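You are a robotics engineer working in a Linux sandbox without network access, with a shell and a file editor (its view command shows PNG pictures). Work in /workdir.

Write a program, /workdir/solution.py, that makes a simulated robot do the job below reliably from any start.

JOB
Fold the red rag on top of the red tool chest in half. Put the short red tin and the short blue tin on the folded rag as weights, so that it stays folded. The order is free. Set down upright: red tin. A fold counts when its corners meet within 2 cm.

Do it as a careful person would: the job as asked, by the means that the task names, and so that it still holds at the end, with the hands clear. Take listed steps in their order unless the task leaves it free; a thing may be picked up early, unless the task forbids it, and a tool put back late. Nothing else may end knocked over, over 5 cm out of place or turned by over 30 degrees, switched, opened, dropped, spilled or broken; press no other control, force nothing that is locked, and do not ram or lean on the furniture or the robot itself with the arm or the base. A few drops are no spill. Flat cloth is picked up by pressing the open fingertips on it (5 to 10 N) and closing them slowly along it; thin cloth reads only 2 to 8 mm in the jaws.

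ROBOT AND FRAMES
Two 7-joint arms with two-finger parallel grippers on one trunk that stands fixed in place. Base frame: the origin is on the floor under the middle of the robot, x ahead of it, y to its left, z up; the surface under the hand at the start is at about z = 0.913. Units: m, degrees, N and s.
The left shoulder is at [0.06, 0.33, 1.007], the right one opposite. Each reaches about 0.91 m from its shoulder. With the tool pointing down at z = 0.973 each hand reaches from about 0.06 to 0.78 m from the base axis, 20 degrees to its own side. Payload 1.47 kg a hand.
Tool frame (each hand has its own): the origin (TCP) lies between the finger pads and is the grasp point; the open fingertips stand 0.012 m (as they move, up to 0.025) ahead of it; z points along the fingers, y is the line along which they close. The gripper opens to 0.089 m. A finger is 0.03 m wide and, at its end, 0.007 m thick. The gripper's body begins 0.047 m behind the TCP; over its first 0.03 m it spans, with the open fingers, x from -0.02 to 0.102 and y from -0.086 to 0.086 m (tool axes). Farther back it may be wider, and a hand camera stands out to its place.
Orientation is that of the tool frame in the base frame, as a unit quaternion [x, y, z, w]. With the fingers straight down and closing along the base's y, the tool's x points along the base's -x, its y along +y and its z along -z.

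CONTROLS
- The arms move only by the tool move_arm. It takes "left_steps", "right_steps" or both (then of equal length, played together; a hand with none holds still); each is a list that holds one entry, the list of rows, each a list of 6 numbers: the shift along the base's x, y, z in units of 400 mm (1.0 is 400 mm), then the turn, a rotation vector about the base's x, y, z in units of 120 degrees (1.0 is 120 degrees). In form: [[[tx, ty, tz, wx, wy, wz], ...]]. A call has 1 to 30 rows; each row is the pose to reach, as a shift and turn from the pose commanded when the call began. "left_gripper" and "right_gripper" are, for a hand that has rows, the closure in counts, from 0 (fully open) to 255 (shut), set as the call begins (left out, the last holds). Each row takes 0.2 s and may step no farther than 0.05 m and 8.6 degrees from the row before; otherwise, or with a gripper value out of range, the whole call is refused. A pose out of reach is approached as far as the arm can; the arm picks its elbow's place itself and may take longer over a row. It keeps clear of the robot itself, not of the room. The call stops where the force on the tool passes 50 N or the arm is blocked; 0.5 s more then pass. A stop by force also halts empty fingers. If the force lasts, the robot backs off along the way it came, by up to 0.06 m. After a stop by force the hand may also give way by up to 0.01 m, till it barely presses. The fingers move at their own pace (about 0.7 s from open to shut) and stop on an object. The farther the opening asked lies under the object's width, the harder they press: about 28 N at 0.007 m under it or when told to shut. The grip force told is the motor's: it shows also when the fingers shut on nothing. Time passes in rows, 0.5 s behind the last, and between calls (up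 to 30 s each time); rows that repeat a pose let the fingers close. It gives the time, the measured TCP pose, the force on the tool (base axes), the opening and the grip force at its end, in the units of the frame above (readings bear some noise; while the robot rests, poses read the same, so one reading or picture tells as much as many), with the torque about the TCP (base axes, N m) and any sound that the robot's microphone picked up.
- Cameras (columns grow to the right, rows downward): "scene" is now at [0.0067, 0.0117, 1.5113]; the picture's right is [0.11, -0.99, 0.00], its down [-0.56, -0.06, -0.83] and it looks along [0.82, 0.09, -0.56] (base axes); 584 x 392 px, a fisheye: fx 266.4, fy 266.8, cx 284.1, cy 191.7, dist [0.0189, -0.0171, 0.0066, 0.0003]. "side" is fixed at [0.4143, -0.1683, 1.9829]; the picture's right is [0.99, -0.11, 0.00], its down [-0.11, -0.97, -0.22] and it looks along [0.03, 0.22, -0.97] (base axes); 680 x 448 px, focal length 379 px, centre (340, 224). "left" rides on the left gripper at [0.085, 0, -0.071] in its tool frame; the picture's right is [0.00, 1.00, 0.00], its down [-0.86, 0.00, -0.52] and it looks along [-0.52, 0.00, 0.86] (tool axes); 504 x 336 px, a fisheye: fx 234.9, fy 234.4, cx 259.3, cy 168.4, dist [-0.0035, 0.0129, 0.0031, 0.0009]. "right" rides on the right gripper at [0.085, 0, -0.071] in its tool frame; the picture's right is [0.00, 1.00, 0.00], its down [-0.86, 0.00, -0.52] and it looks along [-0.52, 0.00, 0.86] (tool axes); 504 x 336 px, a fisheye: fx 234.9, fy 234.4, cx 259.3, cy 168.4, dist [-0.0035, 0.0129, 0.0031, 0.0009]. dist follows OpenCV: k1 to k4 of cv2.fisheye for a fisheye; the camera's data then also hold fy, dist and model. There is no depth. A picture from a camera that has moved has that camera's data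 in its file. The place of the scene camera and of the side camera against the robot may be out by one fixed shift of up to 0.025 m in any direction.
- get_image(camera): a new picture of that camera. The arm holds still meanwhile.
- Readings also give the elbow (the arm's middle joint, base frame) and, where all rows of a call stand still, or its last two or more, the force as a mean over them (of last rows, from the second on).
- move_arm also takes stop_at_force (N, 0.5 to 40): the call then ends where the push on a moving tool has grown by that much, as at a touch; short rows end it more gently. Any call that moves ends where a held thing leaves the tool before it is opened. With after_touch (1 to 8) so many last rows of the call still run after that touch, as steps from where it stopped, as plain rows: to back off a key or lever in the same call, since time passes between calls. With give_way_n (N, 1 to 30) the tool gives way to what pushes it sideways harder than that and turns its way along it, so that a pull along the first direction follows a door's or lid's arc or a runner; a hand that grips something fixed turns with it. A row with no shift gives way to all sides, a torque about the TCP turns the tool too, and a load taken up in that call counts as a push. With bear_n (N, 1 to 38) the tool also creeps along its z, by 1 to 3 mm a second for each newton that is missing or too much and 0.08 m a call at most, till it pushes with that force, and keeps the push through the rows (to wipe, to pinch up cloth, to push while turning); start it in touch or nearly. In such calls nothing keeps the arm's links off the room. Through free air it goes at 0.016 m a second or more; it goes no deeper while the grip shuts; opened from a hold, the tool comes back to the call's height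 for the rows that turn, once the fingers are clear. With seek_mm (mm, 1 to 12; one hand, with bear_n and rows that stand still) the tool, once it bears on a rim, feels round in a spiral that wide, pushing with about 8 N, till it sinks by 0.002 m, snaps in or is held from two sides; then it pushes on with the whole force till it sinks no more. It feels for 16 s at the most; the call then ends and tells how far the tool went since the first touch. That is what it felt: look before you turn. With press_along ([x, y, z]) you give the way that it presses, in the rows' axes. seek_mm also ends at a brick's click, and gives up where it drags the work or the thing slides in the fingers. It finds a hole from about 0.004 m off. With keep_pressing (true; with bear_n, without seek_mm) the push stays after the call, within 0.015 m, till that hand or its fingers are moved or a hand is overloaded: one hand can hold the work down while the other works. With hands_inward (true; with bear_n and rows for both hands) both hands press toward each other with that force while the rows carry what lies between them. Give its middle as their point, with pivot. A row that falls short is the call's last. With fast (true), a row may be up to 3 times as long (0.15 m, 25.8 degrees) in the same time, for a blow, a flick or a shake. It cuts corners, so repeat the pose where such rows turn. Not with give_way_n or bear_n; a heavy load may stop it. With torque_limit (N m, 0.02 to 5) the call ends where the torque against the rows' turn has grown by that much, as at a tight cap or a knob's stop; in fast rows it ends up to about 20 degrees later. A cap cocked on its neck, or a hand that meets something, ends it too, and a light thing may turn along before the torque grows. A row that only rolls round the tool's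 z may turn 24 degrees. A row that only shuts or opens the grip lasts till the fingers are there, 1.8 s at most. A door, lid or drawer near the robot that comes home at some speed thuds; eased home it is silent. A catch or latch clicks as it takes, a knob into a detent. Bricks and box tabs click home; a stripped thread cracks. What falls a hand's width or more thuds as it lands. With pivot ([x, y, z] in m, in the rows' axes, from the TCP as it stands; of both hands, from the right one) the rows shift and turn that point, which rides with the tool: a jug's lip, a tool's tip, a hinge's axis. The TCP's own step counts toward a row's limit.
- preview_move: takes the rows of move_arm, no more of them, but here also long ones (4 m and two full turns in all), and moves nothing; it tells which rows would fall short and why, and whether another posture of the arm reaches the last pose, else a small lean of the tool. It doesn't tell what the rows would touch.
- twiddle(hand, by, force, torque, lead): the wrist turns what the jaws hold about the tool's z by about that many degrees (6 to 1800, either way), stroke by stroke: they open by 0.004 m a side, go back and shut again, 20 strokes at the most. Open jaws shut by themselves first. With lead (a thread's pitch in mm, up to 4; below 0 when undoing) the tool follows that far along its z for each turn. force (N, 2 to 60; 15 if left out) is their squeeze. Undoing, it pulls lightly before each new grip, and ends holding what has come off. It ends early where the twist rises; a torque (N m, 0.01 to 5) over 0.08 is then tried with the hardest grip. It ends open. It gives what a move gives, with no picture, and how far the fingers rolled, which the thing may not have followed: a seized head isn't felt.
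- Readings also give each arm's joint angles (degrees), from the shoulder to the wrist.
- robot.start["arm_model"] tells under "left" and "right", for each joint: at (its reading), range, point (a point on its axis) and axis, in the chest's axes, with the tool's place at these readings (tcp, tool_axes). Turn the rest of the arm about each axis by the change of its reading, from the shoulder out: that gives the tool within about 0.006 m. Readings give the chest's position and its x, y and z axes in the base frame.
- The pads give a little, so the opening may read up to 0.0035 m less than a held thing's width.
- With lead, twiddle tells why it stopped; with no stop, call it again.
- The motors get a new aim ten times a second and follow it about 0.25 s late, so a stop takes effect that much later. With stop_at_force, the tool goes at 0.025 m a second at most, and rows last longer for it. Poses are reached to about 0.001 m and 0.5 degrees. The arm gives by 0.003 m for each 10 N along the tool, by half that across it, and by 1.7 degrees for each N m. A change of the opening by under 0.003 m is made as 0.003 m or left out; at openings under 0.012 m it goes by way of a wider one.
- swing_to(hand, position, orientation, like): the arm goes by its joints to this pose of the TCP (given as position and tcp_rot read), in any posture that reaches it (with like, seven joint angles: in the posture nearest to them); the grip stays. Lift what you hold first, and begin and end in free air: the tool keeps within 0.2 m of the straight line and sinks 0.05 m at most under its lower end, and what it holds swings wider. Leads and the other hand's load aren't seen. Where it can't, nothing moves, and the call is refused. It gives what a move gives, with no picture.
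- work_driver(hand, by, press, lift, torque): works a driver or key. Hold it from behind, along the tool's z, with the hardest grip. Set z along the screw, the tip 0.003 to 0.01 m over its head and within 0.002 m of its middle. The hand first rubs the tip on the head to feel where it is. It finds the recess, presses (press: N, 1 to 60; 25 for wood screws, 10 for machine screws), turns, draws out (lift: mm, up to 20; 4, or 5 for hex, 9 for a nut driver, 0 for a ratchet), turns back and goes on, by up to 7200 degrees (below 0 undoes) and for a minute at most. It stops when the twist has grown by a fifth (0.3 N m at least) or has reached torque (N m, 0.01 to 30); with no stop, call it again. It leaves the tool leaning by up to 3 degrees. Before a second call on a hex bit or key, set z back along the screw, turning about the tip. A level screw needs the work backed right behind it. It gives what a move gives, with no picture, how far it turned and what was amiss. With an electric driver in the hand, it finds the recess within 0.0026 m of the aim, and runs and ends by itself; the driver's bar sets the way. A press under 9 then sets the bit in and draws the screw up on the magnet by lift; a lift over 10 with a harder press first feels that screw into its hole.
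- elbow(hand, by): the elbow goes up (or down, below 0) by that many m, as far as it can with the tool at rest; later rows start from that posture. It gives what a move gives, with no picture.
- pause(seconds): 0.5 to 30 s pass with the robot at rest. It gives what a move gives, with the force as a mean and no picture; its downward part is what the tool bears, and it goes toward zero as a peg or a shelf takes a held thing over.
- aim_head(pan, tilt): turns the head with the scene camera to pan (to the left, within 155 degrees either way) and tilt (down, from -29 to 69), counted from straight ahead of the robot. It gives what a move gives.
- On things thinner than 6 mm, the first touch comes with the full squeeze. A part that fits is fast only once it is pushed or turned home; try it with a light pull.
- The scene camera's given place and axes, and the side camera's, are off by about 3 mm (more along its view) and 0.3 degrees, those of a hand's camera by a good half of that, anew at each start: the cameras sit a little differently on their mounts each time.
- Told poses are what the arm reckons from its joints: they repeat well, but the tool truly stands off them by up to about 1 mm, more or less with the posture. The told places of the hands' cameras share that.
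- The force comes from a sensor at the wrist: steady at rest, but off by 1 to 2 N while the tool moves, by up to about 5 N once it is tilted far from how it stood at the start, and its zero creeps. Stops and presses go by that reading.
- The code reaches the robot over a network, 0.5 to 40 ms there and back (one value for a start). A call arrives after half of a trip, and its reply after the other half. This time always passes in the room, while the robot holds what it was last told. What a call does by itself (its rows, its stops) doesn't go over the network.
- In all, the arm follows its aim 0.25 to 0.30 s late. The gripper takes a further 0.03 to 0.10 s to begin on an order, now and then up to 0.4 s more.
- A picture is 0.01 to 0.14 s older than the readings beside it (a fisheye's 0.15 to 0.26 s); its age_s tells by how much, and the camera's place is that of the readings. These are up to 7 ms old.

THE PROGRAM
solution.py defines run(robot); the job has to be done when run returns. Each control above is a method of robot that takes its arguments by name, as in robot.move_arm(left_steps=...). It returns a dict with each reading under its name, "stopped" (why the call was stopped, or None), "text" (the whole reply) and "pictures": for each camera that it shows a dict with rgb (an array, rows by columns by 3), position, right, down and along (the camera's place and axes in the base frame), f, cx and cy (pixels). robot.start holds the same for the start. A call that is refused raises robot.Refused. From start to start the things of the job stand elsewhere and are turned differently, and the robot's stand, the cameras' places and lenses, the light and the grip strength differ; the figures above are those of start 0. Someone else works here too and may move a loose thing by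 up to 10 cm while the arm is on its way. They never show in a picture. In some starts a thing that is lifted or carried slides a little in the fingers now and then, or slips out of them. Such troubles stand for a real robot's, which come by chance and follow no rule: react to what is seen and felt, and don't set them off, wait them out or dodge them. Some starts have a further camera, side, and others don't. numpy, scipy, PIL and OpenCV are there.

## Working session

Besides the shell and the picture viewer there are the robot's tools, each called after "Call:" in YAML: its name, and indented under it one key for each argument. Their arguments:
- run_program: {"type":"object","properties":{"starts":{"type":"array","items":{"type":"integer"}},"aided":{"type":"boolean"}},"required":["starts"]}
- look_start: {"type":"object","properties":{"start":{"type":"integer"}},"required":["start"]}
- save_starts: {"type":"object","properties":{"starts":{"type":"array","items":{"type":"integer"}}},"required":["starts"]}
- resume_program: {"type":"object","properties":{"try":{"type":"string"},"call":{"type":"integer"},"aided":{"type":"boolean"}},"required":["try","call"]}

Start 0 reads:
time_s: 0.0
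left_position: [0.3264, 0.2161, 1.2268]
left_tcp_rot: [0.0, 1.0, 0.001, -0.001]
left_force: [0.0, 0.0, 0.0]
left_ft_torque: [0.0, 0.0, 0.0]
left_finger_gap: 0.0887
left_grip_force: 0.2
left_joint angles: [69.6, -32.5, -25.8, 97.9, -14.5, 111.4, -137.9]
left_elbow: [0.0409, 0.448, 1.2799]
right_position: [0.3878, -0.055, 1.2239]
right_tcp_rot: [0.0, 1.0, 0.0, 0.0]
right_force: [0.0, 0.0, 0.0]
right_ft_torque: [0.0, 0.0, 0.0]
right_finger_gap: 0.0887
right_grip_force: 0.1
right_joint angles: [41.9, -1.6, -1.8, 75.5, -0.1, 106.1, -140.0]
right_elbow: [0.094, -0.302, 1.301]
chest position: [-0.0, 0.0001, 1.0071]
chest axes: [[1.0, -0.0004, 0.0], [0.0004, 1.0, 0.0], [0.0, 0.0, 1.0]]
head pan, tilt: [6.1, 34.1]
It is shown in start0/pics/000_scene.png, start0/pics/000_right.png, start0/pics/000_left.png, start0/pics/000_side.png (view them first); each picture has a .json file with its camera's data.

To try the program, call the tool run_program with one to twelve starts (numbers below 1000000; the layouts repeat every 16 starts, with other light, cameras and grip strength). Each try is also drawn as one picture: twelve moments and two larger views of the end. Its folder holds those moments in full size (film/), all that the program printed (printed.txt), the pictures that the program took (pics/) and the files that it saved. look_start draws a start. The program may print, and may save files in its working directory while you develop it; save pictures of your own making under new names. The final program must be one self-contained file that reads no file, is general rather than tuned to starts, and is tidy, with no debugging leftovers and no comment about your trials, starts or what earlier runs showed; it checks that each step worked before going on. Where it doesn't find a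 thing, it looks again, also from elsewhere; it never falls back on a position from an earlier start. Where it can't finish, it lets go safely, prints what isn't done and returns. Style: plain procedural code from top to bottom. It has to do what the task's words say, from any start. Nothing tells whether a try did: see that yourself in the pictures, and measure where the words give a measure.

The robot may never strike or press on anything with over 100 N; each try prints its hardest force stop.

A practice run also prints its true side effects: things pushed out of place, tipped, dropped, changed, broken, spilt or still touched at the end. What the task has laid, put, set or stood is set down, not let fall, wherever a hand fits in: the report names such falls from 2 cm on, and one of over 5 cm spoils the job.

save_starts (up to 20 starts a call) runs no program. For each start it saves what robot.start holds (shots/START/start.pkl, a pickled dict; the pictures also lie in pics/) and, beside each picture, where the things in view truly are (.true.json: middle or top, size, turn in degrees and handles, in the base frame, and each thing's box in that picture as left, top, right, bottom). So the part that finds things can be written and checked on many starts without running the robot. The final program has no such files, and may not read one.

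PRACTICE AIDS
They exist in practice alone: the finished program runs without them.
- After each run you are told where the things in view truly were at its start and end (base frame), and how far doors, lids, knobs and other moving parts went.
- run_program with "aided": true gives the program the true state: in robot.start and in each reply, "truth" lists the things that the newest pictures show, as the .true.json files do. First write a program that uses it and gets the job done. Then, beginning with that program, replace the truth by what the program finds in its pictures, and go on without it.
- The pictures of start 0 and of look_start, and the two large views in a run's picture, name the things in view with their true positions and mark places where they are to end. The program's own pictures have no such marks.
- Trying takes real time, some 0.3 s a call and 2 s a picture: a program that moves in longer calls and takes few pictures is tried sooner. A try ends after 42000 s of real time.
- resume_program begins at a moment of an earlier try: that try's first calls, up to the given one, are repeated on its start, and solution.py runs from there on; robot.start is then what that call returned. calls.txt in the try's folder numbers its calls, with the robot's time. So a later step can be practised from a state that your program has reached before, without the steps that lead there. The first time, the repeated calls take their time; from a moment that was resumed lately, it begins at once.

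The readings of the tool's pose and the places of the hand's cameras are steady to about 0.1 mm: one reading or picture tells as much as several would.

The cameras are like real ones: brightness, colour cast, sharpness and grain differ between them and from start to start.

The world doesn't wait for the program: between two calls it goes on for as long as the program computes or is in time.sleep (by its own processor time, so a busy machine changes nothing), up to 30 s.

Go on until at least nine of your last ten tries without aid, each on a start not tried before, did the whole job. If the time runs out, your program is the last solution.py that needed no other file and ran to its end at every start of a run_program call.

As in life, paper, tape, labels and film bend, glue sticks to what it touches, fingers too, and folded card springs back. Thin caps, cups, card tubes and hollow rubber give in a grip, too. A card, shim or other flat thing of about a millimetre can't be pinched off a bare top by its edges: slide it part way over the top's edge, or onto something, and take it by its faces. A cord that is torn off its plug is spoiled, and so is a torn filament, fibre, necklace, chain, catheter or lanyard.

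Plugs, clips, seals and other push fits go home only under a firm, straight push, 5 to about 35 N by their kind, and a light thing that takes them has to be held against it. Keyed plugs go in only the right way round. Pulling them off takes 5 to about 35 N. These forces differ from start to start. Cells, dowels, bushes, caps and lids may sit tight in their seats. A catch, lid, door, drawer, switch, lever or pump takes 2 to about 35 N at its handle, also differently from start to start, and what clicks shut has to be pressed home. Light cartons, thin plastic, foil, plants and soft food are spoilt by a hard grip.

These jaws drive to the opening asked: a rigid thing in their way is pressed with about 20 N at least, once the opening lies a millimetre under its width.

```bash
cd /workdir; ls -laR . | head -50; cat start0/pics/*.json; nproc; free -g; python3 -c "import cv2, scipy, numpy; print(cv2.__version__, scipy.__version__, numpy.__version__)"
```

```text
.:
total 16
drwxr-xr-x  4 agent agent 4096 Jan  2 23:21 .
drwxr-xr-x 22 root  root  4096 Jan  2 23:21 ..
drwxr-xr-x  2 agent agent 4096 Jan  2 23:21 pics
drwxr-xr-x  3 agent agent 4096 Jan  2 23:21 start0

./pics:
total 8
drwxr-xr-x 2 agent agent 4096 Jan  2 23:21 .
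drwxr-xr-x 4 agent agent 4096 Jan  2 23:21 ..

./start0:
total 12
drwxr-xr-x 3 agent agent 4096 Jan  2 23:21 .
drwxr-xr-x 4 agent agent 4096 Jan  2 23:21 ..
drwxr-xr-x 2 agent agent 4096 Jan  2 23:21 pics

./start0/pics:
total 1192
drwxr-xr-x 2 agent agent   4096 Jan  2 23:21 .
drwxr-xr-x 3 agent agent   4096 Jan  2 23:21 ..
-rw-r--r-- 1 agent agent    271 Jan  1  1970 000_left.json
-rw-r--r-- 1 agent agent 225938 Jan  1  1970 000_left.png
-rw-r--r-- 1 agent agent    269 Jan  1  1970 000_right.json
-rw-r--r-- 1 agent agent 255761 Jan  1  1970 000_right.png
-rw-r--r-- 1 agent agent    274 Jan  1  1970 000_scene.json
-rw-r--r-- 1 agent agent 323414 Jan  1  1970 000_scene.png
-rw-r--r-- 1 agent agent    198 Jan  1  1970 000_side.json
-rw-r--r-- 1 agent agent 382853 Jan  1  1970 000_side.png
{"position": [0.2403, 0.2153, 1.2977], "right": [0.0001, 1.0, 0.0007], "down": [0.8559, -0.0005, 0.5172], "along": [0.5172, 0.0004, -0.8559], "f": 234.9, "cx": 259.3, "cy": 168.4, "fy": 234.4, "dist": [-0.0035, 0.0129, 0.0031, 0.0009], "model": "fisheye", "age_s": 0.173}{"position": [0.3027, -0.0553, 1.295], "right": [0.0, 1.0, -0.0009], "down": [0.8552, 0.0004, 0.5183], "along": [0.5183, -0.0008, -0.8552], "f": 234.9, "cx": 259.3, "cy": 168.4, "fy": 234.4, "dist": [-0.0035, 0.0129, 0.0031, 0.0009], "model": "fisheye", "age_s": 0.228}{"position": [0.0067, 0.0117, 1.5113], "right": [0.1064, -0.9943, 0.0], "down": [-0.5567, -0.0595, -0.8285], "along": [0.8238, 0.0881, -0.5599], "f": 266.4, "cx": 284.1, "cy": 191.7, "fy": 266.8, "dist": [0.0189, -0.0171, 0.0066, 0.0003], "model": "fisheye", "age_s": 0.201}{"position": [0.4143, -0.1683, 1.9829], "right": [0.9937, -0.1119, 0.0], "down": [-0.1091, -0.9683, -0.2247], "along": [0.0252, 0.2233, -0.9744], "f": 379.2, "cx": 340.0, "cy": 224.0, "age_s":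 0.12}2
               total        used        free      shared  buff/cache   available
Mem:               3           0           3           0           0           3
Swap:              0           0           0
4.12.0 1.16.1 2.3.5
```

View /workdir/start0/pics/000_scene.png

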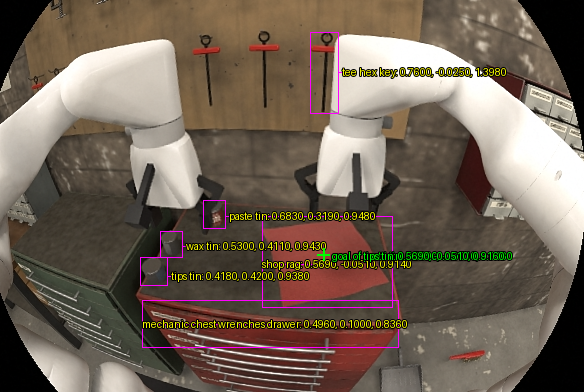

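View /workdir/start0/pics/000_side.png

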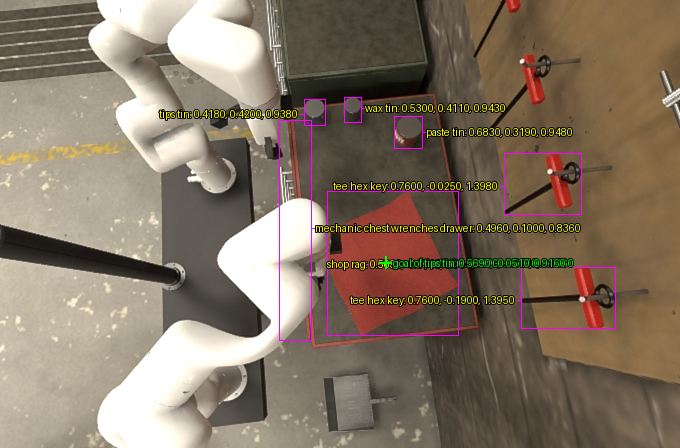

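View /workdir/start0/pics/000_left.png

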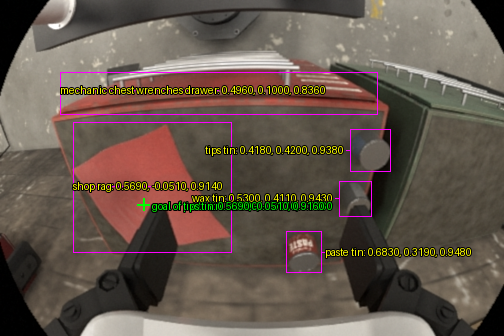

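View /workdir/start0/pics/000_right.png

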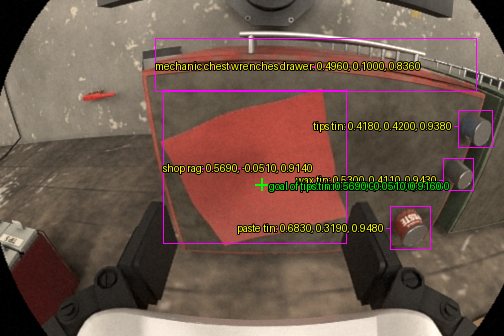

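Call:
save_starts:
  starts: [0,1,2,3,4,5,6,7,8,9,10,11,12,13,14,15,16,17,18,19]

```text
shots/0: start.pkl, pics/000_scene.true.json, pics/000_right.true.json, pics/000_left.true.json, pics/000_side.true.json
shots/1: start.pkl, pics/000_scene.true.json, pics/000_right.true.json, pics/000_left.true.json, pics/000_side.true.json
shots/2: start.pkl, pics/000_scene.true.json, pics/000_right.true.json, pics/000_left.true.json, pics/000_side.true.json
shots/3: start.pkl, pics/000_scene.true.json, pics/000_right.true.json, pics/000_left.true.json, pics/000_side.true.json
shots/4: start.pkl, pics/000_scene.true.json, pics/000_right.true.json, pics/000_left.true.json, pics/000_side.true.json
shots/5: start.pkl, pics/000_scene.true.json, pics/000_right.true.json, pics/000_left.true.json, pics/000_side.true.json
shots/6: start.pkl, pics/000_scene.true.json, pics/000_right.true.json, pics/000_left.true.json, pics/000_side.true.json
shots/7: start.pkl, pics/000_scene.true.json, pics/000_right.true.json, pics/000_left.true.json, pics/000_side.true.json
shots/8: start.pkl, pics/000_scene.true.json, pics/000_right.true.json, pics/000_left.true.json, pics/000_side.true.json
shots/9: start.pkl, pics/000_scene.true.json, pics/000_right.true.json, pics/000_left.true.json, pics/000_side.true.json
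shots/10: start.pkl, pics/000_scene.true.json, pics/000_right.true.json, pics/000_left.true.json, pics/000_side.true.json
shots/11: start.pkl, pics/000_scene.true.json, pics/000_right.true.json, pics/000_left.true.json, pics/000_side.true.json
shots/12: start.pkl, pics/000_scene.true.json, pics/000_right.true.json, pics/000_left.true.json, pics/000_side.true.json
shots/13: start.pkl, pics/000_scene.true.json, pics/000_right.true.json, pics/000_left.true.json, pics/000_side.true.json
shots/14: start.pkl, pics/000_scene.true.json, pics/000_right.true.json, pics/000_left.true.json, pics/000_side.true.json
shots/15: start.pkl, pics/000_scene.true.json, pics/000_right.true.json, pics/000_left.true.json, pics/000_side.true.json
shots/16: start.pkl, pics/000_scene.true.json, pics/000_right.true.json, pics/000_left.true.json, pics/000_side.true.json
shots/17: start.pkl, pics/000_scene.true.json, pics/000_right.true.json, pics/000_left.true.json, pics/000_side.true.json
shots/18: start.pkl, pics/000_scene.true.json, pics/000_right.true.json, pics/000_left.true.json, pics/000_side.true.json
shots/19: start.pkl, pics/000_scene.true.json, pics/000_right.true.json, pics/000_left.true.json, pics/000_side.true.json
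```

```bash
cd /workdir; cat shots/0/pics/000_scene.true.json; echo; cat shots/0/pics/000_side.true.json; echo; python3 -c "
import pickle
d=pickle.load(open('shots/0/start.pkl','rb'))
for k,v in d.items():
    if k=='pictures':
        for c,p in v.items(): print(c,{a:(b if a!='rgb' else b.shape) for a,b in p.items()})
    else: print(repr(k),v)
"
```

```text
{"time_s": 0.0, "things": [{"name": "shop rag", "centre": [0.569, -0.051, 0.914], "corners": [[0.476, -0.241, 0.914], [0.761, -0.14, 0.914], [0.665, 0.149, 0.914], [0.38, 0.048, 0.914]], "top_z": 0.916, "own_corners": [[0.665, 0.149, 0.914], [0.38, 0.048, 0.914], [0.476, -0.241, 0.914], [0.761, -0.14, 0.914]], "lies_open": 1.0, "box": [262, 216, 392, 307]}, {"name": "mechanic's chest top", "top": [0.57, 0.1, 0.913], "size": [0.66, 0.4], "yaw": -90.0}, {"name": "paste tin", "centre": [0.683, 0.319, 0.948], "size": [0.068, 0.068, 0.07], "yaw": -74.0, "tilt": 0, "foot_top_z": [0.913, 0.983], "box": [203, 200, 225, 228]}, {"name": "tips tin", "centre": [0.418, 0.42, 0.938], "size": [0.058, 0.058, 0.05], "yaw": 65.0, "tilt": 0, "foot_top_z": [0.913, 0.963], "box": [140, 257, 167, 285]}, {"name": "wax tin", "centre": [0.53, 0.411, 0.943], "size": [0.048, 0.048, 0.06], "yaw": 180.0, "tilt": 0, "foot_top_z": [0.913, 0.973], "box": [160, 231, 182, 257]}, {"name": "tee hex key", "centre": [0.76, -0.025, 1.398], "size": [0.08, 0.016, 0.225], "yaw": -90.0, "tilt": 0, "foot_top_z": [1.285, 1.51], "box": [310, 32, 338, 113]}, {"name": "mechanic chest wrenches drawer", "centre": [0.496, 0.1, 0.836], "handles": [[0.292, 0.1, 0.852]], "moves": "slides", "axis": [-1.0, 0.0, 0.0], "now": 0.0, "shut_open": [0.0, 0.344], "box": [142, 300, 398, 347]}, {"name": "tee hex key", "centre": [0.76, -0.19, 1.395], "size": [0.08, 0.016, 0.231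], "yaw": -90.0, "tilt": 0, "foot_top_z": [1.279, 1.51]}]}
{"time_s": 0.0, "things": [{"name": "shop rag", "centre": [0.569, -0.051, 0.914], "corners": [[0.476, -0.241, 0.914], [0.761, -0.14, 0.914], [0.665, 0.149, 0.914], [0.38, 0.048, 0.914]], "top_z": 0.916, "own_corners": [[0.665, 0.149, 0.914], [0.38, 0.048, 0.914], [0.476, -0.241, 0.914], [0.761, -0.14, 0.914]], "lies_open": 1.0, "box": [327, 191, 458, 335]}, {"name": "mechanic's chest top", "top": [0.57, 0.1, 0.913], "size": [0.66, 0.4], "yaw": -90.0}, {"name": "paste tin", "centre": [0.683, 0.319, 0.948], "size": [0.068, 0.068, 0.07], "yaw": -74.0, "tilt": 0, "foot_top_z": [0.913, 0.983], "box": [394, 116, 422, 148]}, {"name": "tips tin", "centre": [0.418, 0.42, 0.938], "size": [0.058, 0.058, 0.05], "yaw": 65.0, "tilt": 0, "foot_top_z": [0.913, 0.963], "box": [304, 99, 325, 125]}, {"name": "wax tin", "centre": [0.53, 0.411, 0.943], "size": [0.048, 0.048, 0.06], "yaw": 180.0, "tilt": 0, "foot_top_z": [0.913, 0.973], "box": [344, 97, 361, 122]}, {"name": "tee hex key", "centre": [0.76, -0.025, 1.398], "size": [0.08, 0.016, 0.225], "yaw": -90.0, "tilt": 0, "foot_top_z": [1.285, 1.51], "box": [504, 153, 581, 214]}, {"name": "mechanic chest wrenches drawer", "centre": [0.496, 0.1, 0.836], "handles": [[0.292, 0.1, 0.852]], "moves": "slides", "axis": [-1.0, 0.0, 0.0], "now": 0.0, "shut_open": [0.0, 0.344], "box": [279, 120, 311, 340]}, {"name": "tee hex key", "centre": [0.76, -0.19, 1.395], "size": [0.08, 0.016, 0.231], "yaw": -90.0, "tilt": 0, "foot_top_z": [1.279, 1.51], "box": [521, 267, 615, 328]}]}
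'stopped' None
'text' time_s: 0.0
left_position: [0.3264, 0.2161, 1.2268]
left_tcp_rot: [0.0, 1.0, 0.001, -0.001]
left_force: [0.0, 0.0, 0.0]
left_ft_torque: [0.0, 0.0, 0.0]
left_finger_gap: 0.0887
left_grip_force: 0.2
left_joint angles: [69.6, -32.5, -25.8, 97.9, -14.5, 111.4, -137.9]
left_elbow: [0.0409, 0.448, 1.2799]
right_position: [0.3878, -0.055, 1.2239]
right_tcp_rot: [0.0, 1.0, 0.0, 0.0]
right_force: [0.0, 0.0, 0.0]
right_ft_torque: [0.0, 0.0, 0.0]
right_finger_gap: 0.0887
right_grip_force: 0.1
right_joint angles: [41.9, -1.6, -1.8, 75.5, -0.1, 106.1, -140.0]
right_elbow: [0.094, -0.302, 1.301]
chest position: [-0.0, 0.0001, 1.0071]
chest axes: [[1.0, -0.0004, 0.0], [0.0004, 1.0, 0.0], [0.0, 0.0, 1.0]]
head pan, tilt: [6.1, 34.1]
'time_s' 0.0
'left_position' [0.3264, 0.2161, 1.2268]
'left_tcp_rot' [0.0, 1.0, 0.001, -0.001]
'left_force' [0.0, 0.0, 0.0]
'left_ft_torque' [0.0, 0.0, 0.0]
'left_finger_gap' 0.0887
'left_grip_force' 0.2
'left_joint angles' [69.6, -32.5, -25.8, 97.9, -14.5, 111.4, -137.9]
'left_elbow' [0.0409, 0.448, 1.2799]
'right_position' [0.3878, -0.055, 1.2239]
'right_tcp_rot' [0.0, 1.0, 0.0, 0.0]
'right_force' [0.0, 0.0, 0.0]
'right_ft_torque' [0.0, 0.0, 0.0]
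'right_finger_gap' 0.0887
'right_grip_force' 0.1
'right_joint angles' [41.9, -1.6, -1.8, 75.5, -0.1, 106.1, -140.0]
'right_elbow' [0.094, -0.302, 1.301]
'chest position' [-0.0, 0.0001, 1.0071]
'chest axes' [[1.0, -0.0004, 0.0], [0.0004, 1.0, 0.0], [0.0, 0.0, 1.0]]
'head pan, tilt' [6.1, 34.1]
scene {'position': array([0.0067, 0.0117, 1.5113]), 'right': array([ 0.1064, -0.9943,  0.    ]), 'down': array([-0.5567, -0.0595, -0.8285]), 'along': array([ 0.8238,  0.0881, -0.5599]), 'f': 266.4, 'cx': 284.1, 'cy': 191.7, 'fy': 266.8, 'dist': array([ 0.0189, -0.0171,  0.0066,  0.0003]), 'model': 'fisheye', 'age_s': 0.201, 'rgb': (392, 584, 3)}
right {'position': array([ 0.3027, -0.0553,  1.295 ]), 'right': array([ 0.e+00,  1.e+00, -9.e-04]), 'down': array([8.552e-01, 4.000e-04, 5.183e-01]), 'along': array([ 5.183e-01, -8.000e-04, -8.552e-01]), 'f': 234.9, 'cx': 259.3, 'cy': 168.4, 'fy': 234.4, 'dist': array([-0.0035,  0.0129,  0.0031,  0.0009]), 'model': 'fisheye', 'age_s': 0.228, 'rgb': (336, 504, 3)}
left {'position': array([0.2403, 0.2153, 1.2977]), 'right': array([1.e-04, 1.e+00, 7.e-04]), 'down': array([ 8.559e-01, -5.000e-04,  5.172e-01]), 'along': array([ 5.172e-01,  4.000e-04, -8.559e-01]), 'f': 234.9, 'cx': 259.3, 'cy': 168.4, 'fy': 234.4, 'dist': array([-0.0035,  0.0129,  0.0031,  0.0009]), 'model': 'fisheye', 'age_s': 0.173, 'rgb': (336, 504, 3)}
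side {'position': array([ 0.4143, -0.1683,  1.9829]), 'right': array([ 0.9937, -0.1119,  0.    ]), 'down': array([-0.1091, -0.9683, -0.2247]), 'along': array([ 0.0252,  0.2233, -0.9744]), 'f': 379.2, 'cx': 340.0, 'cy': 224.0, 'age_s': 0.12, 'rgb': (448, 680, 3)}
'arm_model' {'left': {'at': [69.64, -32.48, -25.78, 97.93, -14.53, 111.36, -137.9], 'range': [[-175.0, 175.0], [-116.0, 118.0], [-175.0, 175.0], [-3.0, 181.0], [-175.0, 175.0], [-95.0, 178.0], [-175.0, 175.0]], 'point': [[0.06, 0.33, 0.0], [0.06, 0.33, 0.0], [0.0053, 0.4775, 0.2472], [0.0405, 0.4481, 0.2726], [0.2702, 0.2667, 0.4666], [0.2702, 0.2667, 0.4666], [0.3265, 0.2159, 0.3695]], 'axis': [[0.0, 0.0, -1.0], [0.9375, 0.3479, 0.0], [0.1868, -0.5035, -0.8436], [0.7165, 0.6573, -0.2336], [-0.6914, 0.6249, -0.3625], [0.6704, 0.742, 0.0003], [0.0011, -0.0015, 1.0]], 'slides': [False, False, False, False, False, False, False], 'tcp': [0.3263, 0.2161, 0.2197], 'tool_axes': [[-1.0, 0.0, 0.0011], [0.0, 1.0, 0.0015], [-0.0011, 0.0015, -1.0]]}, 'right': {'at': [41.89, -1.63, -1.8, 75.55, -0.07, 106.05, -139.95], 'range': [[-175.0, 175.0], [-116.0, 118.0], [-175.0, 175.0], [-3.0, 181.0], [-175.0, 175.0], [-95.0, 178.0], [-175.0, 175.0]], 'point': [[0.06, -0.33, 0.0], [0.06, -0.33, 0.0], [0.0538, -0.3356, 0.2929], [0.0939, -0.3018, 0.2944], [0.3294, -0.1038, 0.4637], [0.3294, -0.1038, 0.4637], [0.3876, -0.0548, 0.3667]], 'axis': [[0.0, 0.0, 1.0], [-0.6678, 0.7444, 0.0], [-0.0212, -0.019, 0.9996], [-0.644, 0.765, 0.0009], [0.7353, 0.6186, 0.277], [-0.6438, 0.7652, -0.0002], [0.0005, 0.0001, -1.0]], 'slides': [False, False, False, False, False, False, False], 'tcp': [0.3877, -0.0548, 0.2169], 'tool_axes': [[-1.0, -0.0004, -0.0005], [-0.0004, 1.0, 0.0001], [0.0005, 0.0001, -1.0]]}}
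```

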